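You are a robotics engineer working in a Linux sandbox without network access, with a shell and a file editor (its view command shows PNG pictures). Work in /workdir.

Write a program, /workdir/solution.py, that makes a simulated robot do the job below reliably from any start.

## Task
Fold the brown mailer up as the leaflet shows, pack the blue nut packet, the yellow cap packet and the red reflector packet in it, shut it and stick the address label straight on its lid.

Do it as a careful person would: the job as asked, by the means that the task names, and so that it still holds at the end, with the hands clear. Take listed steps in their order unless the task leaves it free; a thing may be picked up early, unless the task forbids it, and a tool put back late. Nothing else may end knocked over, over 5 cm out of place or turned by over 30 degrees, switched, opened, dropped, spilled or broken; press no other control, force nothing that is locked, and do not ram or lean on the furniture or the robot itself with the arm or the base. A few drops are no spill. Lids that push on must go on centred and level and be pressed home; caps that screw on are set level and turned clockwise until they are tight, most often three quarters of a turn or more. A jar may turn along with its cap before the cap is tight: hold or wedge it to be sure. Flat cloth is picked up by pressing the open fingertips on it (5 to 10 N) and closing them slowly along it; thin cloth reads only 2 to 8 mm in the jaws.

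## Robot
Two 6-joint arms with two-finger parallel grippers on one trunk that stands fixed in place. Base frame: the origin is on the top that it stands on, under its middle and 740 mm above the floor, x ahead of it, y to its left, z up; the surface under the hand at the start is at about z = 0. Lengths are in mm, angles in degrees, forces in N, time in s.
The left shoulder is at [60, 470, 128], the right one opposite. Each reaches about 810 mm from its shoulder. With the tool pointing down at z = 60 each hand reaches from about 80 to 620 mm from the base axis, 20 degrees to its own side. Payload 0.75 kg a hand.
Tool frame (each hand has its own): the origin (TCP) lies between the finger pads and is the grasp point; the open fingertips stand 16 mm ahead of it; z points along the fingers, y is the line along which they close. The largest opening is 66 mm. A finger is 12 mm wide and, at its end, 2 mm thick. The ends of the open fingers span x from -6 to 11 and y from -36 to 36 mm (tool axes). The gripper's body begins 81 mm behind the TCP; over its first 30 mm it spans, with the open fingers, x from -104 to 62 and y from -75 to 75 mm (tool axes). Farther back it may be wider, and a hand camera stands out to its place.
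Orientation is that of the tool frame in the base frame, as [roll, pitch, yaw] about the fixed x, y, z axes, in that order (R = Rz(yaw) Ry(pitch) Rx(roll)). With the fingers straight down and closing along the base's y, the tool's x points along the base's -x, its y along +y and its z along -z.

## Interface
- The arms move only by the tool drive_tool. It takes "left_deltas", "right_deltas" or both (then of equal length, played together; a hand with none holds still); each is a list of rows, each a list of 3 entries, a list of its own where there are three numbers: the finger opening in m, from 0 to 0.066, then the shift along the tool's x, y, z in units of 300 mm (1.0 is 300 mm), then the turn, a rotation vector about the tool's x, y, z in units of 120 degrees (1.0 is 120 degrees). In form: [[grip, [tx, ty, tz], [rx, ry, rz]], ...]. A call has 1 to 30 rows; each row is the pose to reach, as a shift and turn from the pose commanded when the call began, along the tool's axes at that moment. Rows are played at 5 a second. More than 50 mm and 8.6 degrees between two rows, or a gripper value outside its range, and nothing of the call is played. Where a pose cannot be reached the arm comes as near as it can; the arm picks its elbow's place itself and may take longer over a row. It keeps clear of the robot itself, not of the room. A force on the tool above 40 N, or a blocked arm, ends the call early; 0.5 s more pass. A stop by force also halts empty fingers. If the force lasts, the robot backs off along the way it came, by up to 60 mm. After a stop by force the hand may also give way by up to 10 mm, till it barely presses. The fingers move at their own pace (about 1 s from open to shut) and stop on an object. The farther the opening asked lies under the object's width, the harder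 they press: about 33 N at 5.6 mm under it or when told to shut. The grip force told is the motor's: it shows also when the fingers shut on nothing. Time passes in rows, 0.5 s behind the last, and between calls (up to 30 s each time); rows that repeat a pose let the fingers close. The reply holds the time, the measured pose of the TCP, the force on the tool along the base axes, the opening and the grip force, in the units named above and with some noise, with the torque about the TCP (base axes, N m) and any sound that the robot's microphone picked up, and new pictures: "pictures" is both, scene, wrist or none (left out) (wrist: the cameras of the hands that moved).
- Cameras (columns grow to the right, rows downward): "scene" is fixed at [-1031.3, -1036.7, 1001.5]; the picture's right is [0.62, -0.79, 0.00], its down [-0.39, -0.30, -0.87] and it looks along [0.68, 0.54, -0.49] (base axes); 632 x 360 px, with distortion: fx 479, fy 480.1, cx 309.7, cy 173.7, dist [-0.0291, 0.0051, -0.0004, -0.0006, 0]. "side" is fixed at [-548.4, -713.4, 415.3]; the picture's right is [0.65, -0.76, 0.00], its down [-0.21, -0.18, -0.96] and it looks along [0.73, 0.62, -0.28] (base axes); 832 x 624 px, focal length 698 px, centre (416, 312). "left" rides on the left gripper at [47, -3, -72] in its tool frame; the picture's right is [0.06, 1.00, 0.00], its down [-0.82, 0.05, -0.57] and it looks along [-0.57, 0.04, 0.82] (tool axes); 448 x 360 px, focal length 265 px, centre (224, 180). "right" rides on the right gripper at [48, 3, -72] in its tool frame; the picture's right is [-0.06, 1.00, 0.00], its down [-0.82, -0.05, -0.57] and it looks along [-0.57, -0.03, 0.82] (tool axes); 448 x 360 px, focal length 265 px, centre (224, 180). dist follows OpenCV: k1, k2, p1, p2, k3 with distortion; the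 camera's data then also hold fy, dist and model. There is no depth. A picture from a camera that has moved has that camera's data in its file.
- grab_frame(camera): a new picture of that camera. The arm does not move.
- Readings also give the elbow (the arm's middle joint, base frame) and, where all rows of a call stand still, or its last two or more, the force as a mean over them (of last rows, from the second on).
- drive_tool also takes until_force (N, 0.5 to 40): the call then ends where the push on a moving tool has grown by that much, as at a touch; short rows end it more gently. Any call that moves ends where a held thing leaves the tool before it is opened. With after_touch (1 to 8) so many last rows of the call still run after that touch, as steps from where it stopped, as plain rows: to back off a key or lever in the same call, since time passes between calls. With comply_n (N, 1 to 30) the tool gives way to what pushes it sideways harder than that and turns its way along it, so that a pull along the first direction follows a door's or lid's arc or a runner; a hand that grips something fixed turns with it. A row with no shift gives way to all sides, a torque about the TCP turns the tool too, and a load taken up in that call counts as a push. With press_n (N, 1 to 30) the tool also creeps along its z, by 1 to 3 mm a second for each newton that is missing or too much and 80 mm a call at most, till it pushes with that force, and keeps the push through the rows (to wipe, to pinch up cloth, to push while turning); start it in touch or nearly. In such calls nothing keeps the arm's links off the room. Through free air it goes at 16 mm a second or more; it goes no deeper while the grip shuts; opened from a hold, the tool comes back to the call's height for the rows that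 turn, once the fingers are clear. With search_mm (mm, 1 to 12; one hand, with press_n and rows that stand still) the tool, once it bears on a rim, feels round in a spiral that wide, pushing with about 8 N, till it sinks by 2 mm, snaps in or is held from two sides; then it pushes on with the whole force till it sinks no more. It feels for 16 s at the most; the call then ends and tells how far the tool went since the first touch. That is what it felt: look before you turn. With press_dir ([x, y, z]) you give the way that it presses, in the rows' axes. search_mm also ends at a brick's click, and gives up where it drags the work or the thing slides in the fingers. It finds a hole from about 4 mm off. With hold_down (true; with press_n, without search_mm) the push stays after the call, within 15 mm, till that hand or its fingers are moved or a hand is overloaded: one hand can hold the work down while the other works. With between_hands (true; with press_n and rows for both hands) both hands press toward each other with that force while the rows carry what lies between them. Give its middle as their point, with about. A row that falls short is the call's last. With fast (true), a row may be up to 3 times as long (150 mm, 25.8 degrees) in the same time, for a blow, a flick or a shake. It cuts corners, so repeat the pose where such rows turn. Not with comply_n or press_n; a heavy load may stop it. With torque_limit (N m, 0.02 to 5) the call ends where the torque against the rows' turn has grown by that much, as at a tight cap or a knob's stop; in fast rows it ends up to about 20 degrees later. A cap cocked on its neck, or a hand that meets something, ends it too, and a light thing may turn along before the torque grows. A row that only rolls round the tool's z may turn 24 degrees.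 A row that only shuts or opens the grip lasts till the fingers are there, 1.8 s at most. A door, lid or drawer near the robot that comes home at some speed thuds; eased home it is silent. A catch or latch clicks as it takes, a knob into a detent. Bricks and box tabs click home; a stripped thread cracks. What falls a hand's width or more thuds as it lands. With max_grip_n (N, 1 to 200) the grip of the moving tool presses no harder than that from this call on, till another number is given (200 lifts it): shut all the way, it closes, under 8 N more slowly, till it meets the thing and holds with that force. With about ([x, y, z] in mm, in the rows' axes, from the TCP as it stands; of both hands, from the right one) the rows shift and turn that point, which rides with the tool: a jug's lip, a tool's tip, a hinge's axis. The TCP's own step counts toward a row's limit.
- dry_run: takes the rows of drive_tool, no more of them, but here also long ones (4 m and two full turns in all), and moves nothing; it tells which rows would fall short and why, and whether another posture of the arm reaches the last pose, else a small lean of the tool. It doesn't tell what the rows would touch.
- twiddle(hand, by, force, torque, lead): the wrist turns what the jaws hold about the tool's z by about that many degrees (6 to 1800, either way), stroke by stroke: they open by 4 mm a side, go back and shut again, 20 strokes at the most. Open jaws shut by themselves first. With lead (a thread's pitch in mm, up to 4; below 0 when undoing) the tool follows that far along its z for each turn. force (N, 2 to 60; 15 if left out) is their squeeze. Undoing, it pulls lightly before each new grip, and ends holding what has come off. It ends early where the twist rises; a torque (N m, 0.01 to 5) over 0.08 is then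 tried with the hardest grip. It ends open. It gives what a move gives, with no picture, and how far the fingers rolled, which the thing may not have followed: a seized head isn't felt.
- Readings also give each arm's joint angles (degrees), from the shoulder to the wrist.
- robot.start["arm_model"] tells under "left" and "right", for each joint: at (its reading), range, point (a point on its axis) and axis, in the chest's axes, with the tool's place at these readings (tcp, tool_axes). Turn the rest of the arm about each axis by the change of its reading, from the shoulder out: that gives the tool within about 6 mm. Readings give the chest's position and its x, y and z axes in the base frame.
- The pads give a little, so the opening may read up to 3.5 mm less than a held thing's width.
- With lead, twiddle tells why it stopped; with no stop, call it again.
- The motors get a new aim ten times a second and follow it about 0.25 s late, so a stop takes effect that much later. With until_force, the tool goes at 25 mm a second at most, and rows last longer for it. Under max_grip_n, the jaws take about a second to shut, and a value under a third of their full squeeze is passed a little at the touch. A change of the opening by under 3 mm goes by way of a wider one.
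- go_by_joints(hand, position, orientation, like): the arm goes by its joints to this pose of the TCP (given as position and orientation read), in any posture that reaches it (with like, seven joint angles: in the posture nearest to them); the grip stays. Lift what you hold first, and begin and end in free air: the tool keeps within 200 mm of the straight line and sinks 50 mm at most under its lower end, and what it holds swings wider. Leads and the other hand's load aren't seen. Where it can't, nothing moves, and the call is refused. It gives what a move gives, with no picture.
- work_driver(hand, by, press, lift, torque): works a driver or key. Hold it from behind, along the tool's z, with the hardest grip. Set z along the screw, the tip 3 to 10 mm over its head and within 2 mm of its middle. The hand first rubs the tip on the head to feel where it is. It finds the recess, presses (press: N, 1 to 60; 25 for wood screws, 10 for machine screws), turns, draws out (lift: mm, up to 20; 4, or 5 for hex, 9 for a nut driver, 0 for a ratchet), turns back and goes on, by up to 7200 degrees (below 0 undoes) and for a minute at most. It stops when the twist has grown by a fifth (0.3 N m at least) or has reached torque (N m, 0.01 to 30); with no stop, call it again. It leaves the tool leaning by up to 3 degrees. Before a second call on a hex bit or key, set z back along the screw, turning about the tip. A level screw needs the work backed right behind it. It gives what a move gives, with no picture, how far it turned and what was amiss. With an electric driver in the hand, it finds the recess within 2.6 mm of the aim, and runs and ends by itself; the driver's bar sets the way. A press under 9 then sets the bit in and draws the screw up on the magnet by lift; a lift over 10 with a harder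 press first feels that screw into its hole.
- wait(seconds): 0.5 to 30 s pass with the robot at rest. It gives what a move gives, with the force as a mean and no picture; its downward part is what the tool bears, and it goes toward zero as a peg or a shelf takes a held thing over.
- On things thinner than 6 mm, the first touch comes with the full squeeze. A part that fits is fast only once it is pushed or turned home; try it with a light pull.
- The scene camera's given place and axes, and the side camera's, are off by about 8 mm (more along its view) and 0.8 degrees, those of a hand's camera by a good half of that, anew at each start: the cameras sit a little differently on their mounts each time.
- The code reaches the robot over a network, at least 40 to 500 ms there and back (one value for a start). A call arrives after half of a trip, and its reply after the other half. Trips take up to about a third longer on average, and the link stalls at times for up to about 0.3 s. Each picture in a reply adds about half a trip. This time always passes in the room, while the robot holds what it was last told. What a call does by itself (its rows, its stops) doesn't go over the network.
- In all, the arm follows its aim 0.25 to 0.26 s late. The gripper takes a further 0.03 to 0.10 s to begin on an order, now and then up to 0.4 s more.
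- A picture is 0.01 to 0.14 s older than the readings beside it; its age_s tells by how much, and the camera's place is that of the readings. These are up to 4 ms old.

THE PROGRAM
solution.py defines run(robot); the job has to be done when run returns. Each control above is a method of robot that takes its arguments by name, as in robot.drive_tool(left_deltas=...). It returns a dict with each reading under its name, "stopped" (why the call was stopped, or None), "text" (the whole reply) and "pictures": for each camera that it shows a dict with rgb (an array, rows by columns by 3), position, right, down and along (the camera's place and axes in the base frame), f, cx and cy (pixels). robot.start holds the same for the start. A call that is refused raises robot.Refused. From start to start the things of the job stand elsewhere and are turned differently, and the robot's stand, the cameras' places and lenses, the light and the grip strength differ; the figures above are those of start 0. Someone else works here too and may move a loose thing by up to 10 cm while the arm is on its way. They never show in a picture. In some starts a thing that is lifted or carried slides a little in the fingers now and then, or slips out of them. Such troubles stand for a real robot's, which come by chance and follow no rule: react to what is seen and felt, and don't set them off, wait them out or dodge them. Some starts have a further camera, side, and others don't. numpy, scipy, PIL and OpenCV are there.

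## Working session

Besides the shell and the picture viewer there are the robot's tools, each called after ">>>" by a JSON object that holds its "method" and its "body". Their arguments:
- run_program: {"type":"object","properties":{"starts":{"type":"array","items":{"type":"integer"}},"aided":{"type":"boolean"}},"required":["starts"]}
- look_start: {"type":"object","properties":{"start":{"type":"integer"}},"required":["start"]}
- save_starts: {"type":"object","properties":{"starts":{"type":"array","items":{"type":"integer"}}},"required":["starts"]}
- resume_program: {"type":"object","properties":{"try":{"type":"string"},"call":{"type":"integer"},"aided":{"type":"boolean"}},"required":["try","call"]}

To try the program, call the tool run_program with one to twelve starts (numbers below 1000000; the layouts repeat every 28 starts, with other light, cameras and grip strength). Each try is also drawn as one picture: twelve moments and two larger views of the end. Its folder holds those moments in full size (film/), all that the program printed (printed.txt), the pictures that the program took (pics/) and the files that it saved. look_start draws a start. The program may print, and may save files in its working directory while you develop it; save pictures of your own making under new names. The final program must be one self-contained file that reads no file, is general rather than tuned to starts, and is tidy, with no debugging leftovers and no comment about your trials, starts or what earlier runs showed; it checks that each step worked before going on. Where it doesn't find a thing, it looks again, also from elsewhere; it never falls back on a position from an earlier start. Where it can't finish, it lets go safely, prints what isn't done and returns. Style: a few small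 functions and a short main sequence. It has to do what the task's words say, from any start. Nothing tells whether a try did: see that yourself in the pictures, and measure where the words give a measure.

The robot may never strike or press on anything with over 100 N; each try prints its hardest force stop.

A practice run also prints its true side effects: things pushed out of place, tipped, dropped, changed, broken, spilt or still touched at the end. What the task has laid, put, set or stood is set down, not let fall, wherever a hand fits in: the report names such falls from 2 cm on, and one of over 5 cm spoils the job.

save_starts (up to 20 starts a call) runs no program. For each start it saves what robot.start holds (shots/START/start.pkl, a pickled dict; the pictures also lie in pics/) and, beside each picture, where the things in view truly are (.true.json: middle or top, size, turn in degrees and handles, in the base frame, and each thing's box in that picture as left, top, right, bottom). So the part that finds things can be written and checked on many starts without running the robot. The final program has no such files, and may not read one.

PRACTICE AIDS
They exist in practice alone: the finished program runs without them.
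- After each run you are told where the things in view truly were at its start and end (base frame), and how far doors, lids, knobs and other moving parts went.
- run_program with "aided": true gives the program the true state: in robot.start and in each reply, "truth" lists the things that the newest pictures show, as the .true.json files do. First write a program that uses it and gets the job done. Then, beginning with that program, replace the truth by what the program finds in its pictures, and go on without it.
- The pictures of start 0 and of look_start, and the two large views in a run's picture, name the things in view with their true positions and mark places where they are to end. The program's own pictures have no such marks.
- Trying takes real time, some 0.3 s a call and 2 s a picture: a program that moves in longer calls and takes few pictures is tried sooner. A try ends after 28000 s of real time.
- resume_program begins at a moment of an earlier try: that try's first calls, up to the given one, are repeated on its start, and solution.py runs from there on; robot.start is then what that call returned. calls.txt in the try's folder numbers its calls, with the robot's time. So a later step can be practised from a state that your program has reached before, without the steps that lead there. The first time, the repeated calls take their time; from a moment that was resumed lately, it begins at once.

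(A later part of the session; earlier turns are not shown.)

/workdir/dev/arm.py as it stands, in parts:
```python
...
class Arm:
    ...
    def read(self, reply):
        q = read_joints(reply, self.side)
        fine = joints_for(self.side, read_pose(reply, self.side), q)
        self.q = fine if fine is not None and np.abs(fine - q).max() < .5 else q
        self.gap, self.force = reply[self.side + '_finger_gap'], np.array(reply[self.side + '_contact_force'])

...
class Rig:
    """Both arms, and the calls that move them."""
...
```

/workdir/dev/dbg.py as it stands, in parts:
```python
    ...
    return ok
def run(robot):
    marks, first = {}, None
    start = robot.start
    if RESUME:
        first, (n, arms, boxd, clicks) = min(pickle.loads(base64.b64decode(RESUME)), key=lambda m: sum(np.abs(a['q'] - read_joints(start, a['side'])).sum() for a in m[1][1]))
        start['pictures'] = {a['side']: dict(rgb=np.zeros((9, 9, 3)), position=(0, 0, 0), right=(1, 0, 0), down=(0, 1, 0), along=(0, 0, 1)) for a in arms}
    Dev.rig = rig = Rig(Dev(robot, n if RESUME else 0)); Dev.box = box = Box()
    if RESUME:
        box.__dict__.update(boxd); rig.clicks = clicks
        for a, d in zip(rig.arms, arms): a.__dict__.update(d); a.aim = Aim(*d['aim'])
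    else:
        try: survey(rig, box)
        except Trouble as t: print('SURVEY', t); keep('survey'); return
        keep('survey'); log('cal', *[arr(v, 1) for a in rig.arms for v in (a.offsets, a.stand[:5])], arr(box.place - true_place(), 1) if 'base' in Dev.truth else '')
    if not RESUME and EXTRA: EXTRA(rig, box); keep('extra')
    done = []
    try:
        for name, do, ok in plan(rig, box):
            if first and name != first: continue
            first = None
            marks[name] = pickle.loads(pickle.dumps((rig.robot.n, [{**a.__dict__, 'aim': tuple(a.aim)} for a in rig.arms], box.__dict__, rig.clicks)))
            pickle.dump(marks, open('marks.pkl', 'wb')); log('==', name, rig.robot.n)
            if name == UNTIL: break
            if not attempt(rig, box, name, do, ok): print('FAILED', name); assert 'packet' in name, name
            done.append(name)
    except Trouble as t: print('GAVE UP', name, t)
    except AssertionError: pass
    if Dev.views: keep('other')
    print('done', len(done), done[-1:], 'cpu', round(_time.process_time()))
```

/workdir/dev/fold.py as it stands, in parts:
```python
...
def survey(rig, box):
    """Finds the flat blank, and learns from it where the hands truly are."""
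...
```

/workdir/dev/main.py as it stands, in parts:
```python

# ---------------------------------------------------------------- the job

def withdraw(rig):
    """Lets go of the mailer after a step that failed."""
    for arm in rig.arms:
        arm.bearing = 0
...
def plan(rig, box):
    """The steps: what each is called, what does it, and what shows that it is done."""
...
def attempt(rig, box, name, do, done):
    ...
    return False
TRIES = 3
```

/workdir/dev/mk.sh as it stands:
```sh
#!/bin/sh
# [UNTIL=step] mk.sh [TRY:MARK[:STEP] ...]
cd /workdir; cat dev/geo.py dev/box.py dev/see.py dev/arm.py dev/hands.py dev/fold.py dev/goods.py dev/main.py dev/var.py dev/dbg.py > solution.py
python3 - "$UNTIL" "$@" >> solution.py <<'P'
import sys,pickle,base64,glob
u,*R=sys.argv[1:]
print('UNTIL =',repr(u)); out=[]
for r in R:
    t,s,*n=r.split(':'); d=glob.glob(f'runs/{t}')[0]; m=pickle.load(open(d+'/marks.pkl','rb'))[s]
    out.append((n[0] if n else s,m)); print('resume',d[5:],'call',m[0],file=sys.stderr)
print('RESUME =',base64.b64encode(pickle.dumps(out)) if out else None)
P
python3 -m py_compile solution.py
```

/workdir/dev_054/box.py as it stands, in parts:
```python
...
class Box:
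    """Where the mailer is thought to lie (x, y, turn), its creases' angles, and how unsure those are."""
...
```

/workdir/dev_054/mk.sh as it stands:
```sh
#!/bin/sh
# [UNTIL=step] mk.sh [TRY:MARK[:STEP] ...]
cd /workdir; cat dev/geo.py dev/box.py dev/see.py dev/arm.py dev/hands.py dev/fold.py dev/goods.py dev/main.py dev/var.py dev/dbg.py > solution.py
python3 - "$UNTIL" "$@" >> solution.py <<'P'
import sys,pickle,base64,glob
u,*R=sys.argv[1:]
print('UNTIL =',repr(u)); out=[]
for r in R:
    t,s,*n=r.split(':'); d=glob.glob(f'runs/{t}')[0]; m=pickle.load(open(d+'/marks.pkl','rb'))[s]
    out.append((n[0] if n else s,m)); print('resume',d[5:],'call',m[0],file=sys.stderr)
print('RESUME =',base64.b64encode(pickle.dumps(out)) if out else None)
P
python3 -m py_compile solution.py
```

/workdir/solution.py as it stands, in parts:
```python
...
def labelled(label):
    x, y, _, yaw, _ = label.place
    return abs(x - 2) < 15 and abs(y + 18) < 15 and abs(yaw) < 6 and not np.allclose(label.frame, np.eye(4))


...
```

```bash
cd /workdir; cat dev/see.py dev/box.py
```

```text
# ---------------------------------------------------------------- seeing

FINGER = np.array([(-2, -.5, 17), (9, -.5, 17), (9, 3.5, 17), (-25, 4, -39), (28, 4, -39), (26, 14, -39), (8, 31, -39), (-25, 6, -60), (10, 31, -60)])


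def white_of(picture):
    """A camera's colour cast, from what is bright and nearly grey in its picture."""
    colour = picture['rgb'].reshape(-1, 3) + 4.
    light = colour.mean(1)
    tint = colour / light[:, None]
    grey = (light > .5 * np.percentile(light, 95)) & (colour.max(1) < 250) & (np.ptp(tint, axis=1) < .25)
    return np.median(tint[grey], 0) if grey.sum() > 500 else np.ones(3)


class View:
    """A picture, and the joints of the arm that carries its camera."""

    def __init__(self, picture, arm=None):
        rgb, self.f, self.centre = picture['rgb'], picture['f'], np.array([picture['cx'], picture['cy']]) - .5
        if picture.get('dist') is not None:
            lens, plain = (np.array([[self.f, 0, self.centre[0]], [0, fy, self.centre[1]], [0, 0, 1]])
                           for fy in (picture.get('fy', self.f), self.f))
            rgb = cv2.undistort(np.ascontiguousarray(rgb), lens, np.array(picture['dist'], float), None, plain)
        self.arm, self.given, self.size = arm, camera_pose(picture), np.array(rgb.shape[1::-1])
        self.q, self.gap = (arm.q, arm.gap) if arm else (None, None)
        white = (arm.white if arm else white_of(picture)).astype(np.float32)
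        self.colour = (cv2.GaussianBlur(rgb.astype(np.float32), (0, 0), .7) + 4) / white
        self.warm = np.log(self.colour[..., 0] / self.colour[..., 2])
        self.light = self.colour.mean(2) / np.percentile(self.colour.mean(2), 95)
        brown = (self.warm > np.maximum(.48 - .6 * self.light, .22)) & (self.light > .12)
        self.card = np.where(brown, 1, np.where(self.light > .42, -1, 0)).astype(np.float32)
        self.open = self.unhidden() if arm else np.ones_like(self.card)
        self.card *= self.open

    def unhidden(self):
        """The mask of what the hand's own fingers leave to be seen."""
        mask = np.ones(self.card.shape, np.float32)
        finger = FINGER + (0, self.gap / 2, 0)
        for points in (finger, finger * (1, -1, 1)):
            cv2.fillConvexPoly(mask, cv2.convexHull(self.project(apply(inv(self.arm.camera), points)).astype(np.int32)), 0)
        return mask

    @property
    def pose(self):
        return self.arm.true(self.q) @ self.arm.camera if self.arm else self.given

    def project(self, points):
        """Pixels of points given in the camera's frame."""
        return points[..., :2] / np.maximum(points[..., 2:], 1.) * self.f + self.centre

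    def pixels(self, points):
        return self.project(apply(inv(self.pose), points))

    def on_level(self, pixels, z):
        """The points at height z that these pixels show."""
        T, xy = self.pose, (np.asarray(pixels, float) - self.centre) / self.f
        rays = np.c_[xy, np.ones(len(xy))] @ T[:3, :3].T
        return T[:3, 3] + rays * (z - T[2, 3]) / np.minimum(rays[:, 2:], -1e-3)


def sample(image, pixels, outside=np.nan):
    p = pixels.reshape(-1, pixels.shape[-2], 2).astype(np.float32)
    return cv2.remap(image, p[..., 0], p[..., 1], cv2.INTER_LINEAR, borderMode=cv2.BORDER_CONSTANT,
                     borderValue=outside).reshape(pixels.shape[:-1])


def across(directions):
    return directions[:, ::-1] * (-1, 1) / np.maximum(np.linalg.norm(directions, axis=1, keepdims=True), 1e-9)


def find_falls(image, light, pixels, normals, reach, least):
    """How far along each normal the image falls by least or more, toward something that is not dark; else NaN."""
    if not len(pixels):
        return np.zeros(0)
    along = np.arange(-reach - 3, reach + 3.1, .5)
    line = pixels[:, None] + normals[:, None] * along[:, None]
    values = sample(image, line)
    real = (values[:, :-12] - values[:, 12:] > least) & (sample(light, line)[:, 12:] > .33)
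    steep = np.nan_to_num(np.where(real, values[:, 4:-8] - values[:, 8:-4], 0))
    best = (steep * (1 - .5 * (along[6:-6] / reach) ** 2)).argmax(1).clip(1, steep.shape[1] - 2)
    a, b, c = (steep[np.arange(len(best)), best + k] for k in (-1, 0, 1))
    found = along[6:-6][best] + (.25 * (a - c) / np.minimum(a - 2 * b + c, -1e-6)).clip(-.5, .5)
    return np.where(b > least / 3, found, np.nan)


def fit(knobs, observe, reaches):
    """Turns the knobs (holder, key, spread) till the model's edges lie on those in the pictures.

    observe(reach) looks for edges within that many pixels and gives a function for their distances from the model.
    Returns how unsure each knob remains."""
    def distances(values):
        for (holder, key, _), value in zip(knobs, values):
            holder[key] = value
        return misfit()
    prior, spread = np.array([(holder[key], sigma) for holder, key, sigma in knobs]).T
    x = prior.copy()
    for reach in reaches:
        misfit = observe(reach)
        r, step = distances(x), np.zeros(len(x))
        J = np.array([distances(x + nudge) - r for nudge in np.eye(len(x)) * .01]).T / .01
        for scale in np.array([1, .5, .3, .2, .2]) * reach:
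            weighted = J.T / (1 + ((r + J @ step) / scale) ** 2) / (2 + reach / 2) ** 2
            H = weighted @ J + np.diag(spread ** -2.)
            step = -np.linalg.solve(H, weighted @ r + (x - prior) / spread ** 2)
        x += step
        distances(x)
    return np.sqrt(np.diag(np.linalg.inv(H)))


def rim_points():
    """Points along both faces' edges of every panel: the panel's number, the point, and the edge's direction."""
    rows = []
    for number, (*_, outline) in enumerate(PANELS.values()):
        for a, b in zip(np.array(outline, float), np.roll(outline, -1, 0)):
            shares = np.linspace(0, 1, int(np.linalg.norm(b - a) / 4) + 2)[:-1]
            rows += [(number, *(a + (b - a) * t), z, *unit(b - a), 0, t > 0) for t in shares for z in (0, CARD)]
    rows = np.array(rows)
    return rows[:, 0].astype(int), rows[:, 1:4], rows[:, 4:7], rows[:, 7] > 0


RIM_PANEL, RIM, RIM_ALONG, RIM_STRAIGHT = rim_points()


def folded(box, points=RIM):
    frames = box.pose @ np.array(list(panel_frames(box.angles).values()))
    return np.einsum('nij,nj->ni', frames[RIM_PANEL, :3, :3], points) + frames[RIM_PANEL, :3, 3]


def silhouette(view, rim, scale):
    """The mask that the mailer covers in a view, from its rim points."""
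    seen = apply(inv(view.pose), rim)
    pixels = (((view.project(seen) + .5) * scale - .5) * 8).clip(-1e5, 1e5).astype(np.int32)
    mask = np.zeros((view.size[::-1] * scale).astype(int), np.uint8)
    for number in range(len(PANELS)):
        points = pixels[(RIM_PANEL == number) & (seen[:, 2] > 20)]
        if len(points) > 2:
            cv2.fillConvexPoly(mask, cv2.convexHull(points), 1, shift=3)
    return mask


def outline(view, box):
    """The rim points that lie on the mailer's silhouette in a view, their pixels and their outward normals."""
    rim = folded(box)
    mask, pixels = silhouette(view, rim, 3), view.pixels(rim)
    normals = across(view.pixels(folded(box, RIM + RIM_ALONG)) - pixels)
    covered = sample(mask, (pixels[:, None] + normals[:, None] * np.array([-4, -.8, .8, 4])[:, None]) * 3 + 1, 1)
    outward = covered[:, 1].astype(int) - covered[:, 2]
    inside = ((pixels > 5) & (pixels < view.size - 6)).all(1) & (apply(inv(view.pose), rim)[:, 2] > 20)
    inside &= sample(view.open, pixels, 0) > .5
    index = np.flatnonzero(RIM_STRAIGHT & inside & (outward != 0) & (np.where(outward > 0, covered[:, 3], covered[:, 0]) == 0))
    return index, pixels[index], normals[index] * outward[index, None]


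def card_edges(box, views, reach):
    matches = []
    for view in views:
        index, pixels, normals = outline(view, box)
        found = find_falls(view.warm, view.light, pixels, normals, reach, .22)
        ok = ~np.isnan(found)
        matches.append((view, index[ok], normals[ok], ((pixels * normals).sum(1) + found)[ok]))

    def misfit():
        rim = folded(box)
        return np.concatenate([(view.pixels(rim[index]) * normals).sum(1) - at for view, index, normals, at in matches])
    return misfit


def finger_rim(gap):
    """Points on the fingers' edges that the hand's camera sees against the room, and their directions (tool frame)."""
    edges = (((5.8, 0, 16.4), (-4.8, 0, 0)), ((9.1, 2.3, 13.4), (9.3, 2.9, -32)), ((-2.9, .3, 12.3), (-16.6, 4.6, -46)))
    rows = np.array([(np.add(start, (0, gap / 2, 0)) + t * np.array(way), way) for start, way in edges for t in np.linspace(0, 1, 12)])
    rows = np.concatenate([rows, rows * (1, -1, 1)])
    return rows[:, 0], rows[:, 1]


def finger_edges(views, reach):
    matches = []
    for view in views:
        points, ways = finger_rim(view.gap)
        middles = np.sign(points[:, 1:2]) * (0, view.gap / 2 + 4, 0)
        pixels, ahead, middles = (view.project(apply(inv(view.arm.camera), p)) for p in (points, points + ways * .01, middles))
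        normals = across(ahead - pixels)
        normals *= np.sign(((pixels - middles) * normals).sum(1, keepdims=True))
        found = find_falls(-view.light, view.light, pixels, normals, reach, .15)
        ok = ~np.isnan(found)
        matches.append((view, points[ok], normals[ok], ((pixels * normals).sum(1) + found)[ok]))
    return lambda: np.concatenate([(view.project(apply(inv(view.arm.camera), points)) * normals).sum(1) - at
                                   for view, points, normals, at in matches])


def knobs_of(values, spreads):
    return [(values, i, spread) for i, spread in enumerate(spreads)]


def calibrate(arms, box, views):
    """Finds the arms' stands, their joints' offsets and their cameras' seats from pictures of the fingers and of the flat blank."""
    def observe(reach):
        card, fingers = card_edges(box, views, reach), finger_edges(views, 3)
        return lambda: np.r_[card(), fingers() * (2 + reach / 2) / 3]
    seats = [knob for arm in arms for knob in knobs_of(arm.seat, (4, 4, 7, .5, .5, .5))]
    joints = [knob for arm in arms
              for knob in knobs_of(arm.offsets, (.7, .6, .5, 2.5, 2, 2.5)) + knobs_of(arm.stand, (4.5, 2, 1.5, .4, .45))]
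    fit(seats, lambda reach: finger_edges(views, reach), (30, 15, 6, 3))
    for arm in arms:
        arm.seat[3:] = 0
    fit(seats + joints + knobs_of(box.place, (20, 20, 2)), observe, (40, 30, 20, 12, 6, 3, 3))


def likely_places(box, views, reach, turn_reach):
    """The places nearby at which the box covers the most card and the least background, the best first."""
    rim = apply(inv(box.pose), folded(box))
    middles = np.array([rim[RIM_PANEL == number].mean(0) for number in range(len(PANELS))])
    body = (.75 * rim + .25 * middles[RIM_PANEL])[::13]
    shifts = np.mgrid[-reach:reach:35j, -reach:reach:35j].reshape(2, -1).T + box.place[:2]
    turns = box.place[2] + np.linspace(-turn_reach, turn_reach, 45)
    scores = np.zeros((len(turns), len(shifts)))
    for view in views:
        card = cv2.GaussianBlur(np.minimum(view.card, .4), (0, 0), 2)
        for row, yaw in zip(scores, turns):
            row += sample(card, view.pixels(apply(turn('z', yaw), body) + np.c_[shifts, 0 * shifts[:, 0]][:, None]), 0).mean(1)
    best = scores.max(1)
    peaks = [i for i in np.argsort(-best) if best[i] == best[max(i - 2, 0):i + 3].max()]
    return [np.r_[shifts[scores[i].argmax()], turns[i]] for i in peaks[:6]]


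def search(box, views, reach, turn_reach):
    """Puts the box at the place nearby that the pictures bear out best."""
    tried = []
    for box.place[:] in likely_places(box, views, reach, turn_reach):
        fit(knobs_of(box.place, (15, 15, 8)), lambda r: card_edges(box, views, r), (16, 10, 6, 3))
        hits, share = support(box, views)
        tried.append((hits * share, share, *box.place))
    _, share, *box.place[:] = max(tried)
    return share


def support(box, views):
    """Of the silhouette's points that nothing dark hides: how many the pictures bear out, and what share that is."""
    hits = shown = 0
    for view in views:
        _, pixels, normals = outline(view, box)
        if len(pixels):
            hit = ~np.isnan(find_falls(view.warm, view.light, pixels, normals, 2, .22))
            clear = sample(np.abs(view.card), pixels[:, None] + normals[:, None] * np.array([[-3], [3]]), 0).min(1) > .9
            hits, shown = hits + hit.sum(), shown + (hit | clear).sum()
    return hits, hits / max(shown, 1)


def track(box, views):
    """Fits the mailer's place and its bent creases to the pictures. Gives their support for it."""
    bent = [(box.angles, name, spread) for name, spread in box.unsure.items()]
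    unsure = fit(knobs_of(box.place, (8, 8, 3)) + bent, lambda reach: card_edges(box, views, reach), (20, 12, 7, 4, 3))
    box.unsure.update(zip(box.unsure, np.maximum(unsure[3:], 3)))
    return support(box, views)


def scan(box, views, name):
    """Gives a crease that angle at which the mailer covers the most card and the least background."""
    expected, scores = box.angles[name], {}
    for box.angles[name] in [expected, *range(0, 111, 6)]:
        rim = folded(box)
        cover = sum((silhouette(view, rim, 1) * view.card).sum() for view in views)
        scores[box.angles[name]] = cover - 8 * abs(box.angles[name] - expected)
    box.angles[name] = float(max(scores, key=scores.get))


def sight(box, views, name):
    """Gives a crease that angle at which its flap's rim lies on the strongest edges. For an ear, seen against more card."""
    own = (RIM_PANEL == list(PANELS).index(name)) & RIM_STRAIGHT & (np.abs(RIM[:, 1]) > 107)
    angles = np.arange(-20, 111, 3.)
    scores, frames = 0 * angles, [box.frame(name, **{name: angle}) for angle in angles]
    for view in views:
        shade = np.where(view.open > .5, np.log(view.light), np.nan)
        for i, F in enumerate(frames):
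            pixels, ahead = (view.pixels(apply(F, points)) for points in (RIM[own], RIM[own] + RIM_ALONG[own]))
            line = sample(shade, pixels[:, None] + across(ahead - pixels)[:, None] * np.arange(-3, 3.1)[:, None])
            scores[i] += np.nan_to_num(np.abs(line[:, 2:] - line[:, :-2]).max(1)).clip(0, .2).mean()
    best = angles[scores.argmax()]
    if scores.max() > 1.15 * scores[np.abs(angles - best) > 12].max():
        box.expect(3, **{name: best})


def recognise(box, views):
    """Updates the mailer from pictures, doubting more of what was expected the less they bear it out."""
    lately, best = [name for name, spread in box.unsure.items() if spread > 5], (0, 0, box)
    for enough, doubted, lost in ((.93, (), False), (.8, lately, False), (.8, box.unsure, False), (.7, box.unsure, True)):
        guess = copy.deepcopy(box)
        if lost:
            search(guess, views, 140, 44)
        for name in doubted:
            scan(guess, views, name)
        hits, share = track(guess, views)
        if hits > 40 and hits * share ** 2 > 1.06 * best[0]:
            best = hits * share ** 2, share, guess
        if best[1] >= enough:
            vars(box).update(vars(best[2]))
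            for name in lately:
                if name.endswith('ear') and box.angles[name.split('_')[0] + '_outer'] < 25:
                    sight(box, views, name)
            return True
    return False


class Slab:
    """A packet or the label: its size, its hue (None for white), and its top's middle, turn and dip within a frame."""

    def __init__(self, name, size, hue=None):
        self.name, self.size, self.hue = name, np.array(size, float), hue
        self.frame, self.place = np.eye(4), np.zeros(5)

    @property
    def pose(self):
        return self.frame @ shift(*self.place[:3]) @ turn('z', self.place[3]) @ turn('y', self.place[4])

    @property
    def corners(self):
        return np.array([(x, y, z) for x in (-.5, .5) for y in (-.5, .5) for z in (0, -1)]) * self.size

    def put(self, pose):
        self.frame, self.place[:] = np.eye(4), (*pose[:3, 3], np.degrees(np.arctan2(pose[1, 0], pose[0, 0])), 0)

    def likeness(self, view):
        """For each pixel, from 0 to 1, how much it has this thing's colour."""
        hue, saturation, _ = cv2.split(cv2.cvtColor(view.colour / 255, cv2.COLOR_RGB2HSV))
        if self.hue is None:
            return cv2.morphologyEx(view.light.clip(0, 1) * (1.3 - saturation / .27).clip(0, 1), cv2.MORPH_CLOSE, np.ones((5, 5)))
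        middle, spread, vivid = self.hue
        return ((2 - np.abs((hue - middle + 180) % 360 - 180) / spread).clip(0, 1) * ((saturation - vivid) / .25 + .5).clip(0, 1)
                * (view.light / .1 - 1).clip(0, 1))

    def edges(self, view):
        """Points on its silhouette (its own frame), their pixels and their outward normals."""
        ring = self.corners[cv2.convexHull(view.pixels(apply(self.pose, self.corners)).astype(np.float32), returnPoints=False)[:, 0]]
        rows = np.array([(a + (b - a) * t, (b - a) / 100) for a, b in zip(ring, np.roll(ring, -1, 0))
                         for t in np.linspace(0, 1, int(np.linalg.norm(b - a) / 4) + 2)[1:-1]]).reshape(-1, 2, 3)
        pixels, ahead = (view.pixels(apply(self.pose, points)) for points in (rows[:, 0], rows.sum(1)))
        shown = (sample(view.open, pixels, 0) > .5) & ((pixels > 5) & (pixels < view.size - 6)).all(1)
        return rows[shown, 0], pixels[shown], -across(ahead - pixels)[shown]


def follow(thing, view, spreads=(8, 8, 6, 8, .01), reaches=(14, 9, 5, 3)):
    """Fits a slab to its edges in a picture. Tells whether the picture bears it out."""
    def observe(reach):
        points, pixels, normals = thing.edges(view)
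        found = find_falls(likeness, view.open, pixels, normals, reach, .25)
        ok = ~np.isnan(found)
        at = ((pixels * normals).sum(1) + found)[ok]
        observe.hits = ok
        return lambda: (view.pixels(apply(thing.pose, points[ok])) * normals[ok]).sum(1) - at
    likeness, before = thing.likeness(view), thing.place.copy()
    if len(thing.edges(view)[0]) > 20:
        fit(knobs_of(thing.place, spreads), observe, reaches)
        observe(2)
        if observe.hits.sum() > max(20, .6 * len(observe.hits)):
            return True
    thing.place[:] = before
    return False


def spot(thing, view, level):
    """Seeks a slab whose top lies about at this level, all over a picture. Tells whether it is there."""
    ground = np.dstack([*np.mgrid[-80:400:2., -420:200:2.], np.full((240, 310), level - thing.size[2] / 3)])
    plan_view = sample(thing.likeness(view) * view.open, view.pixels(ground), 0)
    patch, best = np.dstack([*np.mgrid[-58:59:2., -58:59:2.], np.zeros((59, 59))]), []
    for yaw in range(-60, 120, 9):
        outside = (np.abs(apply(turn('z', -yaw), patch)) - thing.size / 2)[..., :2].max(2)
        own = (outside < -1) if thing.hue is None else (outside > -5) & (outside < 3)
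        other = (outside > 2) & (outside < 8) if thing.hue is None else (outside > 7) & (outside < 12) | (outside < -9)
        score = cv2.filter2D(plan_view, -1, own / own.sum() - other / other.sum())
        best.append((score.max(), *ground.reshape(-1, 3)[score.argmax(), :2], yaw))
    score, x, y, yaw = max(best)
    thing.put(shift(x, y, level) @ turn('z', yaw))
    return score > .15 and follow(thing, view)

# ---------------------------------------------------------------- the mailer
# Its frame lies on the table under the middle of the base; x runs to the lid, y to the left.

CARD = 3.


def mirrored(half):
    return half + [(x, -y) for x, y in reversed(half)]


def build_panels():
    """name: (parent, a point of its crease, the crease's axis, outline on the flat blank)."""
    ear = [(58.5, 94.7), (58.5, 143), (62, 147), (97, 147), (110.5, 123), (112.5, 94.7)]
    notch = [(-115.5, 10), (-111, 9), (-107, 5.5), (-105.5, 0.1)]
    panels = {
        'base': (None, None, None, mirrored([(-56.5, 98), (56.5, 98)])),
        'front': ('base', (-56.5, 0), (0, 1, 0), mirrored(notch[::-1] + [(-115.5, 94.7), (-56.5, 94.7)])),
        'back': ('base', (56.5, 0), (0, -1, 0), mirrored([(56.5, 94.7), (115.5, 94.7)])),
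        'lid': ('back', (115.5, 0), (0, -1, 0), mirrored([(115.5, 87), (225, 87)])),
        'tuck': ('lid', (225, 0), (0, -1, 0), mirrored([(225, 83), (257, 83), (267, 80.3), (274.3, 73), (277, 63)]))}
    for s, sign in (('left', 1), ('right', -1)):
        for name, parent, crease, outline in (
                ('front_ear', 'front', 94.7, [(-x, y) for x, y in ear[::-1]]),
                ('back_ear', 'back', 94.7, ear),
                ('wing', 'lid', 87, [(116.5, 87), (120, 103), (130, 116), (145, 128), (165, 137), (200, 137), (218, 87)]),
                ('outer', 'base', 98, [(-56.5, 98), (-56.5, 157), (56.5, 157), (56.5, 98)]),
                ('top', s + '_outer', 157, [(-53, 157), (-53, 163.7), (53, 163.7), (53, 157)]),
                ('inner', s + '_top', 163.7, [(-53, 163.7), (-49.5, 221), (49.5, 221), (53, 163.7)])):
            panels[s + '_' + name] = (parent, (0, sign * crease), (sign, 0, 0), [(x, sign * y) for x, y in outline[::sign]])
    return panels


PANELS = build_panels()


def panel_frames(angles):
    """For each panel, the transform from the flat blank to its folded place."""
    frames = {'base': np.eye(4)}
    for name, (parent, point, axis, _) in PANELS.items():
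        if parent:
            frames[name] = frames[parent] @ turn(axis, angles.get(name, 0), np.r_[point, CARD / 2])
    return frames



class Box:
    """Where the mailer is thought to lie (x, y, turn), its creases' angles, and how unsure those are."""

    def __init__(self):
        self.place, self.angles = np.zeros(3), {name: 0. for name in PANELS if name != 'base'}
        self.unsure, self.locked = {}, set()

    @property
    def pose(self):
        return planar(*self.place)

    def frame(self, panel, **angles):
        return self.pose @ panel_frames({**self.angles, **angles})[panel]

    def way(self, x, y, z):
        """A direction given in the mailer's axes."""
        return apply(turn('z', self.place[2]), (x, y, z))

    def expect(self, unsure, **angles):
        self.angles.update(angles)
        self.unsure.update(dict.fromkeys(angles, unsure))
```

```bash
cd /workdir; python3 - <<'P'
s=open('dev/main.py').read()
s=s.replace("TRIES = 3\n","").replace("TRIES = 3","")
s=s.replace("# ---------------------------------------------------------------- the job\n","# ---------------------------------------------------------------- the job\n\nTRIES = 3\n\n")
s=s.rstrip()+'''


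def run(robot):
    rig, box = Rig(robot), Box()
    to_do = list(plan(rig, box))
    try:
        survey(rig, box)
        while to_do and attempt(rig, box, *to_do[0]):
            del to_do[0]
    except (Trouble, robot.Refused) as trouble:
        print(trouble)
        with suppress(robot.Refused):
            withdraw(rig)
    print('Not done: ' + ', '.join(name for name, _, _ in to_do) if to_do else 'The mailer is packed, shut and labelled.')
'''
open('dev/main.py','w').write(s)
P
sh dev/mk.sh; head -20 dev/geo.py
```

```text
import copy
import re
from contextlib import suppress
from typing import NamedTuple

import cv2
import numpy as np
from scipy.optimize import least_squares
from scipy.spatial.transform import Rotation

# ---------------------------------------------------------------- geometry (mm, degrees)

AXES = {'x': (1., 0., 0.), 'y': (0., 1., 0.), 'z': (0., 0., 1.)}


def unit(v):
    v = np.asarray(v, float)
    return v / np.linalg.norm(v)
```

>>> {"method": "run_program", "body": {"starts": [112,113,114,115,116,117,118,119,120,121,122,123], "aided": true}}

```text
start 112: the program ran to its end; ended at 1042 s after 470 calls; force stops 0; side effects: none; picture: runs/056_start112/film.png
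truly, at the start (base frame, mm): brown mailer middle [102.0, 191.0, 2.0], turned -83.0 degrees; blue nut packet middle [17.0, -185.0, 20.0], turned 3.0 degrees; brown mailer inside top [106.0, 192.0, 3.0], turned -83.0 degrees; yellow cap packet middle [28.0, -265.0, 20.0], turned 7.0 degrees; red reflector packet middle [120.0, -217.0, 20.0], turned -83.0 degrees; address label middle [217.0, -209.0, 87.0], turned -85.0 degrees; brown mailer right lid wing middle [284.0, 103.0, 2.0], turned to 0.0 degrees (shut 90.0, open 0.0); brown mailer right back ear middle [200.0, 82.0, 2.0], turned to 0.0 degrees (shut 90.0, open 0.0); brown mailer right inner wall middle [124.0, -1.0, 2.0], turned to 0.0 degrees (shut 90.0, open 0.0); label feeder middle [260.0, -206.0, 49.0], turned -85.0 degrees; brown mailer right wall top middle [120.0, 31.0, 2.0], turned to 0.0 degrees (shut 90.0, open 0.0); brown mailer right outer wall middle [116.0, 64.0, 2.0], turned to -0.0 degrees (shut 90.0, open 0.0); mailer leaflet middle [520.0, 153.0, 133.0], turned -94.0 degrees; brown mailer lid middle [271.0, 211.0, 2.0], turned to -0.0 degrees (shut 90.0, open 0.0); brown mailer back wall middle [187.0, 201.0, 2.0], turned to -0.0 degrees (shut 90.0, open 0.0); brown mailer tuck flap middle [351.0, 220.0, 2.0], turned to -0.0 degrees (shut 90.0, open 0.0)
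truly, at the end (base frame, mm): brown mailer middle [266.0, 61.0, 2.0], turned -92.0 degrees; blue nut packet middle [268.0, 2.0, 11.0], turned 179.0 degrees; brown mailer inside top [270.0, 61.0, 3.0], turned -92.0 degrees; yellow cap packet middle [270.0, 60.0, 11.0], turned 179.0 degrees; red reflector packet middle [272.0, 120.0, 11.0], turned -2.0 degrees; address label middle [266.0, 42.0, 59.0], turned -92.0 degrees; brown mailer left wall top middle [268.0, 156.0, 61.0], turned to 78.9 degrees (shut 90.0, open 0.0); brown mailer right wall top middle [263.0, -34.0, 61.0], turned to 79.4 degrees (shut 90.0, open 0.0); label feeder middle [260.0, -206.0, 49.0], turned -85.0 degrees; brown mailer left outer wall middle [268.0, 159.0, 31.0], turned to 89.6 degrees (shut 90.0, open 0.0); brown mailer left lid wing middle [277.0, 148.0, 36.0], turned to 89.0 degrees (shut 90.0, open 0.0); brown mailer left inner wall middle [268.0, 152.0, 33.0], turned to 100.2 degrees (shut 90.0, open 0.0); brown mailer left front ear middle [237.0, 157.0, 29.0], turned to 89.5 degrees (shut 90.0, open 0.0); brown mailer left back ear middle [303.0, 155.0, 32.0], turned to 89.8 degrees (shut 90.0, open 0.0); brown mailer right outer wall middle [263.0, -38.0, 31.0], turned to 89.6 degrees (shut 90.0, open 0.0); brown mailer right front ear middle [232.0, -33.0, 29.0], turned to 89.5 degrees (shut 90.0, open 0.0)
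truly, parts that move: brown mailer right lid wing turns from 90 (shut) to 0 (open) degrees: 0 at the start, -5.8 to 164.5 on the way, 89 at the end; brown mailer right back ear turns from 90 (shut) to 0 (open) degrees: 0 at the start, -4.5 to 160.3 on the way, 89.8 at the end; brown mailer right inner wall turns from 90 (shut) to 0 (open) degrees: 0 at the start, 0 to 112.3 on the way, 99.8 at the end; brown mailer right wall top turns from 90 (shut) to 0 (open) degrees: 0 at the start, -1 to 90.9 on the way, 79.4 at the end; brown mailer right outer wall turns from 90 (shut) to 0 (open) degrees: -0 at the start, -5.2 to 90.5 on the way, 89.6 at the end; brown mailer lid turns from 90 (shut) to 0 (open) degrees: -0 at the start, -0.2 to 99.4 on the way, 99.3 at the end; brown mailer back wall turns from 90 (shut) to 0 (open) degrees: -0 at the start, -0 to 92.4 on the way, 83.1 at the end; brown mailer tuck flap turns from 90 (shut) to 0 (open) degrees: -0 at the start, -0 to 129.6 on the way, 79.4 at the end
done 14 ['label'] cpu 27

start 113: the program ran to its end; ended at 998 s after 461 calls; force stops 0; side effects: none; picture: runs/056_start113/film.png
truly, at the start (base frame, mm): brown mailer middle [115.0, 213.0, 2.0], turned -82.0 degrees; blue nut packet middle [14.0, -118.0, 20.0], turned -3.0 degrees; brown mailer inside top [119.0, 214.0, 3.0], turned -82.0 degrees; yellow cap packet middle [17.0, -198.0, 20.0], turned 1.0 degrees; red reflector packet middle [113.0, -160.0, 20.0], turned -89.0 degrees; address label middle [211.0, -163.0, 87.0], turned -91.0 degrees; label feeder middle [254.0, -164.0, 49.0], turned -91.0 degrees; brown mailer right lid wing middle [300.0, 130.0, 2.0], turned to 0.0 degrees (shut 90.0, open 0.0);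 mailer leaflet middle [502.0, 171.0, 133.0], turned -89.0 degrees; brown mailer lid middle [283.0, 238.0, 2.0], turned to -0.0 degrees (shut 90.0, open 0.0); brown mailer tuck flap middle [363.0, 249.0, 2.0], turned to -0.0 degrees (shut 90.0, open 0.0); brown mailer right back ear middle [216.0, 107.0, 2.0], turned to 0.0 degrees (shut 90.0, open 0.0); brown mailer back wall middle [200.0, 226.0, 2.0], turned to -0.0 degrees (shut 90.0, open 0.0); brown mailer left lid wing middle [268.0, 345.0, 2.0], turned to 0.0 degrees (shut 90.0, open 0.0); brown mailer right outer wall middle [133.0, 86.0, 2.0], turned to -0.0 degrees (shut 90.0, open 0.0); brown mailer right wall top middle [138.0, 54.0, 2.0], turned to 0.0 degrees (shut 90.0, open 0.0)
truly, at the end (base frame, mm): brown mailer middle [272.0, 51.0, 2.0], turned -94.0 degrees; blue nut packet middle [273.0, -5.0, 11.0], turned 177.0 degrees; brown mailer inside top [276.0, 51.0, 3.0], turned -94.0 degrees; yellow cap packet middle [278.0, 51.0, 11.0], turned 176.0 degrees; red reflector packet middle [281.0, 108.0, 11.0], turned -5.0 degrees; address label middle [269.0, 34.0, 60.0], turned -94.0 degrees; brown mailer left wall top middle [279.0, 146.0, 61.0], turned to 81.9 degrees (shut 90.0, open 0.0); label feeder middle [254.0, -164.0, 49.0], turned -91.0 degrees; brown mailer right wall top middle [265.0, -44.0, 61.0], turned to 75.7 degrees (shut 90.0, open 0.0); brown mailer left lid wing middle [280.0, 138.0, 37.0], turned to 89.0 degrees (shut 90.0, open 0.0); brown mailer left outer wall middle [279.0, 149.0, 31.0], turned to 89.6 degrees (shut 90.0, open 0.0); brown mailer left front ear middle [247.0, 148.0, 30.0], turned to 89.5 degrees (shut 90.0, open 0.0); brown mailer left inner wall middle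 [278.0, 142.0, 32.0], turned to 97.3 degrees (shut 90.0, open 0.0); brown mailer right lid wing middle [268.0, -36.0, 37.0], turned to 89.0 degrees (shut 90.0, open 0.0); brown mailer right outer wall middle [265.0, -47.0, 31.0], turned to 89.7 degrees (shut 90.0, open 0.0); brown mailer right inner wall middle [266.0, -40.0, 33.0], turned to 103.4 degrees (shut 90.0, open 0.0)
truly, parts that move: brown mailer right lid wing turns from 90 (shut) to 0 (open) degrees: 0 at the start, -5.2 to 165.2 on the way, 89 at the end; brown mailer lid turns from 90 (shut) to 0 (open) degrees: -0 at the start, -0 to 92.9 on the way, 92.9 at the end; brown mailer tuck flap turns from 90 (shut) to 0 (open) degrees: -0 at the start, -0 to 126 on the way, 86.5 at the end; brown mailer right back ear turns from 90 (shut) to 0 (open) degrees: 0 at the start, -4.7 to 162.1 on the way, 89.5 at the end; brown mailer back wall turns from 90 (shut) to 0 (open) degrees: -0 at the start, -0 to 92.4 on the way, 89.6 at the end; brown mailer left lid wing turns from 90 (shut) to 0 (open) degrees: 0 at the start, -1.4 to 166.5 on the way, 89 at the end; brown mailer right outer wall turns from 90 (shut) to 0 (open) degrees: -0 at the start, -2.4 to 90.4 on the way, 89.7 at the end; brown mailer right wall top turns from 90 (shut) to 0 (open) degrees: 0 at the start, -1.1 to 87.9 on the way, 75.7 at the end
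done 14 ['label'] cpu 25

start 114: the program ran to its end; ended at 6 s after 3 calls; force stops 0; side effects: none; picture: runs/056_start114/film.png
truly, at the start (base frame, mm): brown mailer middle [106.0, 217.0, 2.0], turned -89.0 degrees; blue nut packet middle [33.0, -126.0, 20.0], turned -6.0 degrees; brown mailer inside top [110.0, 217.0, 3.0], turned -89.0 degrees; yellow cap packet middle [33.0, -206.0, 20.0], turned -2.0 degrees; red reflector packet middle [130.0, -173.0, 20.0], turned -92.0 degrees; address label middle [228.0, -180.0, 87.0], turned -94.0 degrees; label feeder middle [271.0, -183.0, 49.0], turned -94.0 degrees; spares board middle [160.0, -175.0, 6.0], turned -94.0 degrees; brown mailer right lid wing middle [279.0, 111.0, 2.0], turned to 0.0 degrees (shut 90.0, open 0.0); brown mailer right back ear middle [192.0, 99.0, 2.0], turned to 0.0 degrees (shut 90.0, open 0.0); brown mailer lid middle [276.0, 220.0, 2.0], turned to -0.0 degrees (shut 90.0, open 0.0); mailer leaflet middle [489.0, 218.0, 133.0], turned -84.0 degrees; brown mailer tuck flap middle [357.0, 221.0, 2.0], turned to -0.0 degrees (shut 90.0, open 0.0); brown mailer back wall middle [192.0, 219.0, 2.0], turned to -0.0 degrees (shut 90.0, open 0.0); brown mailer right wall top middle [108.0, 57.0, 2.0], turned to 0.0 degrees (shut 90.0, open 0.0); brown mailer right outer wall middle [108.0, 89.0, 2.0], turned to -0.0 degrees (shut 90.0, open 0.0)
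truly, at the end (base frame, mm): brown mailer middle [106.0, 217.0, 2.0], turned -89.0 degrees; blue nut packet middle [33.0, -126.0, 20.0], turned -6.0 degrees; brown mailer inside top [110.0, 217.0, 3.0], turned -89.0 degrees; yellow cap packet middle [33.0, -206.0, 20.0], turned -2.0 degrees; red reflector packet middle [130.0, -173.0, 20.0], turned -92.0 degrees; address label middle [228.0, -180.0, 87.0], turned -94.0 degrees; label feeder middle [271.0, -183.0, 49.0], turned -94.0 degrees; brown mailer left back ear middle [188.0, 339.0, 2.0], turned to 0.0 degrees (shut 90.0, open 0.0); spares board middle [160.0, -175.0, 6.0], turned -94.0 degrees; brown mailer left lid wing middle [275.0, 329.0, 2.0], turned to 0.0 degrees (shut 90.0, open 0.0); brown mailer left outer wall middle [104.0, 345.0, 2.0], turned to -0.0 degrees (shut 90.0, open 0.0); brown mailer left wall top middle [103.0, 378.0, 2.0], turned to 0.0 degrees (shut 90.0, open 0.0); brown mailer left inner wall middle [102.0, 410.0, 2.0], turned to 0.0 degrees (shut 90.0, open 0.0); brown mailer back wall middle [192.0, 219.0, 2.0], turned to -0.0 degrees (shut 90.0, open 0.0); brown mailer lid middle [276.0, 220.0, 2.0], turned to -0.0 degrees (shut 90.0, open 0.0); brown mailer left front ear middle [19.0, 336.0, 2.0], turned to -0.0 degrees (shut 90.0, open 0.0)
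truly, parts that move: brown mailer right lid wing turns from 90 (shut) to 0 (open) degrees: 0 at the start, 0 to 0 on the way, 0 at the end; brown mailer right back ear turns from 90 (shut) to 0 (open) degrees: 0 at the start, 0 to 0 on the way, 0 at the end; brown mailer lid turns from 90 (shut) to 0 (open) degrees: -0 at the start, -0 to -0 on the way, -0 at the end; brown mailer tuck flap turns from 90 (shut) to 0 (open) degrees: -0 at the start, -0 to -0 on the way, -0 at the end; brown mailer back wall turns from 90 (shut) to 0 (open) degrees: -0 at the start, -0 to -0 on the way, -0 at the end; brown mailer right wall top turns from 90 (shut) to 0 (open) degrees: 0 at the start, 0 to 0 on the way, 0 at the end; brown mailer right outer wall turns from 90 (shut) to 0 (open) degrees: -0 at the start, -0 to -0 on the way, -0 at the end; brown mailer left back ear turns from 90 (shut) to 0 (open) degrees: 0 at the start, 0 to 0 on the way, 0 at the end
SURVEY the right hand cannot reach [189.  73. 279.]

start 115: the program ran to its end; ended at 1267 s after 556 calls; force stops 0; side effects: none; picture: runs/056_start115/film.png
truly, at the start (base frame, mm): brown mailer middle [120.0, 162.0, 2.0], turned -72.0 degrees; blue nut packet middle [72.0, -148.0, 20.0], turned -20.0 degrees; brown mailer inside top [124.0, 163.0, 3.0], turned -72.0 degrees; yellow cap packet middle [52.0, -226.0, 20.0], turned -16.0 degrees; red reflector packet middle [155.0, -217.0, 20.0], turned -106.0 degrees; address label middle [248.0, -247.0, 87.0], turned -108.0 degrees; label feeder middle [289.0, -261.0, 49.0], turned -108.0 degrees; brown mailer right back ear middle [238.0, 74.0, 2.0], turned to 0.0 degrees (shut 90.0, open 0.0); brown mailer right lid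 wing middle [317.0, 112.0, 2.0], turned to 0.0 degrees (shut 90.0, open 0.0); brown mailer right inner wall middle [180.0, -22.0, 2.0], turned to 0.0 degrees (shut 90.0, open 0.0); brown mailer right wall top middle [170.0, 9.0, 2.0], turned to 0.0 degrees (shut 90.0, open 0.0); brown mailer right outer wall middle [160.0, 40.0, 2.0], turned to -0.0 degrees (shut 90.0, open 0.0); brown mailer back wall middle [202.0, 189.0, 2.0], turned to -0.0 degrees (shut 90.0, open 0.0); brown mailer lid middle [283.0, 215.0, 2.0], turned to -0.0 degrees (shut 90.0, open 0.0); brown mailer right front ear middle [77.0, 22.0, 2.0], turned to -0.0 degrees (shut 90.0, open 0.0); brown mailer tuck flap middle [359.0, 240.0, 2.0], turned to -0.0 degrees (shut 90.0, open 0.0)
truly, at the end (base frame, mm): brown mailer middle [266.0, 56.0, 2.0], turned -93.0 degrees; blue nut packet middle [269.0, -1.0, 11.0], turned 178.0 degrees; brown mailer inside top [270.0, 56.0, 3.0], turned -93.0 degrees; yellow cap packet middle [267.0, 55.0, 11.0], turned 178.0 degrees; red reflector packet middle [268.0, 119.0, 11.0], turned -3.0 degrees; address label middle [265.0, 36.0, 59.0], turned -93.0 degrees; brown mailer left wall top middle [270.0, 151.0, 61.0], turned to 81.6 degrees (shut 90.0, open 0.0); brown mailer right wall top middle [261.0, -39.0, 61.0], turned to 79.5 degrees (shut 90.0, open 0.0); brown mailer left lid wing middle [278.0, 143.0, 36.0], turned to 89.0 degrees (shut 90.0, open 0.0); brown mailer left outer wall middle [270.0, 154.0, 31.0], turned to 89.6 degrees (shut 90.0, open 0.0); brown mailer left inner wall middle [270.0, 147.0, 33.0], turned to 97.7 degrees (shut 90.0, open 0.0); brown mailer left front ear middle [238.0, 152.0, 30.0], turned to 89.5 degrees (shut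 90.0, open 0.0); brown mailer left back ear middle [305.0, 149.0, 32.0], turned to 89.8 degrees (shut 90.0, open 0.0); brown mailer right outer wall middle [261.0, -43.0, 31.0], turned to 89.6 degrees (shut 90.0, open 0.0); brown mailer right lid wing middle [270.0, -32.0, 36.0], turned to 89.0 degrees (shut 90.0, open 0.0); brown mailer right inner wall middle [261.0, -36.0, 33.0], turned to 99.7 degrees (shut 90.0, open 0.0)
truly, parts that move: brown mailer right back ear turns from 90 (shut) to 0 (open) degrees: 0 at the start, -4.8 to 163 on the way, 89.6 at the end; brown mailer right lid wing turns from 90 (shut) to 0 (open) degrees: 0 at the start, -5.2 to 165.2 on the way, 89 at the end; brown mailer right inner wall turns from 90 (shut) to 0 (open) degrees: 0 at the start, 0 to 111.4 on the way, 99.7 at the end; brown mailer right wall top turns from 90 (shut) to 0 (open) degrees: 0 at the start, -1 to 92 on the way, 79.5 at the end; brown mailer right outer wall turns from 90 (shut) to 0 (open) degrees: -0 at the start, -7 to 90.5 on the way, 89.6 at the end; brown mailer back wall turns from 90 (shut) to 0 (open) degrees: -0 at the start, -0.1 to 92.4 on the way, 83.2 at the end; brown mailer lid turns from 90 (shut) to 0 (open) degrees: -0 at the start, -0.1 to 99.2 on the way, 99.1 at the end; brown mailer right front ear turns from 90 (shut) to 0 (open) degrees: -0 at the start, -31.5 to 157.4 on the way, 89.5 at the end
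red packet: stopped in row 6 (right hand): the held thing left the tool; the commanded pose is now the measured one
done 14 ['label'] cpu 29

start 116: the program ran to its end; ended at 1121 s after 484 calls; force stops 0; side effects: none; picture: runs/056_start116/film.png
truly, at the start (base frame, mm): brown mailer middle [84.0, 195.0, 2.0], turned -106.0 degrees; blue nut packet middle [33.0, -176.0, 20.0], turned -4.0 degrees; brown mailer inside top [88.0, 194.0, 3.0], turned -106.0 degrees; yellow cap packet middle [35.0, -256.0, 20.0], turned 0.0 degrees; red reflector packet middle [131.0, -219.0, 20.0], turned -90.0 degrees; address label middle [229.0, -222.0, 87.0], turned -92.0 degrees; yellow cloth middle [376.0, 582.0, 18.0], its own corners [[260.0, 544.0, 1.0], [351.0, 577.0, 1.0], [494.0, 676.0, 1.0], [387.0, 536.0, 55.0]], 21% lying open; label feeder middle [272.0, -224.0, 49.0], turned -92.0 degrees; brown mailer left lid wing middle [278.0, 254.0, 2.0], turned to 0.0 degrees (shut 90.0, open 0.0); brown mailer left back ear middle [198.0, 288.0, 2.0], turned to 0.0 degrees (shut 90.0, open 0.0); brown mailer left inner wall middle [136.0, 381.0, 2.0], turned to 0.0 degrees (shut 90.0, open 0.0); brown mailer left wall top middle [127.0, 350.0, 2.0], turned to 0.0 degrees (shut 90.0, open 0.0); spares board middle [161.0, -220.0, 6.0], turned -92.0 degrees; brown mailer left outer wall middle [118.0, 319.0, 2.0], turned to -0.0 degrees (shut 90.0, open 0.0); mailer leaflet middle [503.0, 124.0, 133.0], turned -90.0 degrees; brown mailer tuck flap middle [326.0, 128.0, 2.0], turned to -0.0 degrees (shut 90.0, open 0.0)
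truly, at the end (base frame, mm): brown mailer middle [270.0, 45.0, 2.0], turned -92.0 degrees; blue nut packet middle [274.0, -13.0, 11.0], turned 178.0 degrees; brown mailer inside top [274.0, 45.0, 3.0], turned -92.0 degrees; yellow cap packet middle [273.0, 44.0, 11.0], turned 178.0 degrees; red reflector packet middle [278.0, 101.0, 11.0], turned -2.0 degrees; address label middle [271.0, 24.0, 59.0], turned -91.0 degrees; brown mailer left wall top middle [272.0, 140.0, 61.0], turned to 79.0 degrees (shut 90.0, open 0.0); brown mailer right wall top middle [267.0, -50.0, 61.0], turned to 78.6 degrees (shut 90.0, open 0.0); label feeder middle [272.0, -224.0, 49.0], turned -92.0 degrees; brown mailer left outer wall middle [272.0, 144.0, 31.0], turned to 89.6 degrees (shut 90.0, open 0.0); brown mailer left lid wing middle [281.0, 132.0, 36.0], turned to 89.0 degrees (shut 90.0, open 0.0); brown mailer left inner wall middle [272.0, 137.0, 33.0], turned to 100.2 degrees (shut 90.0, open 0.0); brown mailer left front ear middle [241.0, 141.0, 29.0], turned to 89.5 degrees (shut 90.0, open 0.0); brown mailer right front ear middle [236.0, -49.0, 29.0], turned to 89.5 degrees (shut 90.0, open 0.0); brown mailer right outer wall middle [267.0, -53.0, 31.0], turned to 89.6 degrees (shut 90.0, open 0.0); brown mailer right lid wing middle [276.0, -42.0, 36.0], turned to 89.0 degrees (shut 90.0, open 0.0)
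truly, parts that move: brown mailer left lid wing turns from 90 (shut) to 0 (open) degrees: 0 at the start, 0 to 165.5 on the way, 89 at the end; brown mailer left back ear turns from 90 (shut) to 0 (open) degrees: 0 at the start, -1.2 to 171.3 on the way, 89.8 at the end; brown mailer left inner wall turns from 90 (shut) to 0 (open) degrees: 0 at the start, 0 to 119.1 on the way, 100.2 at the end; brown mailer left wall top turns from 90 (shut) to 0 (open) degrees: 0 at the start, 0 to 91 on the way, 79 at the end; brown mailer left outer wall turns from 90 (shut) to 0 (open) degrees: -0 at the start, -0 to 90.4 on the way, 89.6 at the end; brown mailer tuck flap turns from 90 (shut) to 0 (open) degrees: -0 at the start, -0 to 127.3 on the way, 79.4 at the end; brown mailer left front ear turns from 90 (shut) to 0 (open) degrees: -0 at the start, -30.6 to 163.8 on the way, 89.5 at the end; brown mailer back wall turns from 90 (shut) to 0 (open) degrees: -0 at the start, -0 to 92.4 on the way, 83.1 at the end
done 14 ['label'] cpu 26

start 117: the program ran to its end; ended at 1158 s after 465 calls; force stops 0; side effects: none; picture: runs/056_start117/film.png
truly, at the start (base frame, mm): brown mailer middle [56.0, 177.0, 2.0], turned -97.0 degrees; blue nut packet middle [20.0, -139.0, 20.0], turned -1.0 degrees; brown mailer inside top [60.0, 176.0, 3.0], turned -97.0 degrees; yellow cap packet middle [27.0, -218.0, 20.0], turned 3.0 degrees; red reflector packet middle [121.0, -177.0, 20.0], turned -87.0 degrees; address label middle [219.0, -175.0, 87.0], turned -89.0 degrees; brown mailer right lid wing middle [213.0, 48.0, 2.0], turned to 0.0 degrees (shut 90.0, open 0.0); label feeder middle [262.0, -174.0, 49.0], turned -89.0 degrees; brown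 mailer tuck flap middle [305.0, 146.0, 2.0], turned to -0.0 degrees (shut 90.0, open 0.0); brown mailer right back ear middle [125.0, 47.0, 2.0], turned to 0.0 degrees (shut 90.0, open 0.0); brown mailer lid middle [225.0, 156.0, 2.0], turned to -0.0 degrees (shut 90.0, open 0.0); mailer leaflet middle [510.0, 162.0, 133.0], turned -98.0 degrees; spares board middle [151.0, -176.0, 6.0], turned -89.0 degrees; brown mailer back wall middle [141.0, 166.0, 2.0], turned to -0.0 degrees (shut 90.0, open 0.0); brown mailer right wall top middle [36.0, 17.0, 2.0], turned to 0.0 degrees (shut 90.0, open 0.0); brown mailer right outer wall middle [40.0, 49.0, 2.0], turned to -0.0 degrees (shut 90.0, open 0.0)
truly, at the end (base frame, mm): brown mailer middle [264.0, 47.0, 2.0], turned -96.0 degrees; blue nut packet middle [266.0, -11.0, 11.0], turned 175.0 degrees; brown mailer inside top [268.0, 47.0, 3.0], turned -96.0 degrees; yellow cap packet middle [270.0, 48.0, 11.0], turned 174.0 degrees; red reflector packet middle [276.0, 107.0, 11.0], turned -7.0 degrees; address label middle [266.0, 26.0, 59.0], turned -96.0 degrees; label feeder middle [262.0, -174.0, 49.0], turned -89.0 degrees; brown mailer left wall top middle [273.0, 142.0, 61.0], turned to 82.3 degrees (shut 90.0, open 0.0); brown mailer right wall top middle [255.0, -48.0, 61.0], turned to 78.3 degrees (shut 90.0, open 0.0); brown mailer left outer wall middle [273.0, 145.0, 31.0], turned to 89.6 degrees (shut 90.0, open 0.0); brown mailer left lid wing middle [281.0, 133.0, 36.0], turned to 89.0 degrees (shut 90.0, open 0.0); brown mailer left front ear middle [242.0, 145.0, 30.0], turned to 89.5 degrees (shut 90.0, open 0.0); brown mailer left inner wall middle [273.0, 138.0, 32.0], turned to 96.9 degrees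 (shut 90.0, open 0.0); brown mailer right outer wall middle [254.0, -51.0, 31.0], turned to 89.6 degrees (shut 90.0, open 0.0); brown mailer right lid wing middle [264.0, -41.0, 36.0], turned to 89.0 degrees (shut 90.0, open 0.0); brown mailer right inner wall middle [255.0, -44.0, 33.0], turned to 100.9 degrees (shut 90.0, open 0.0)
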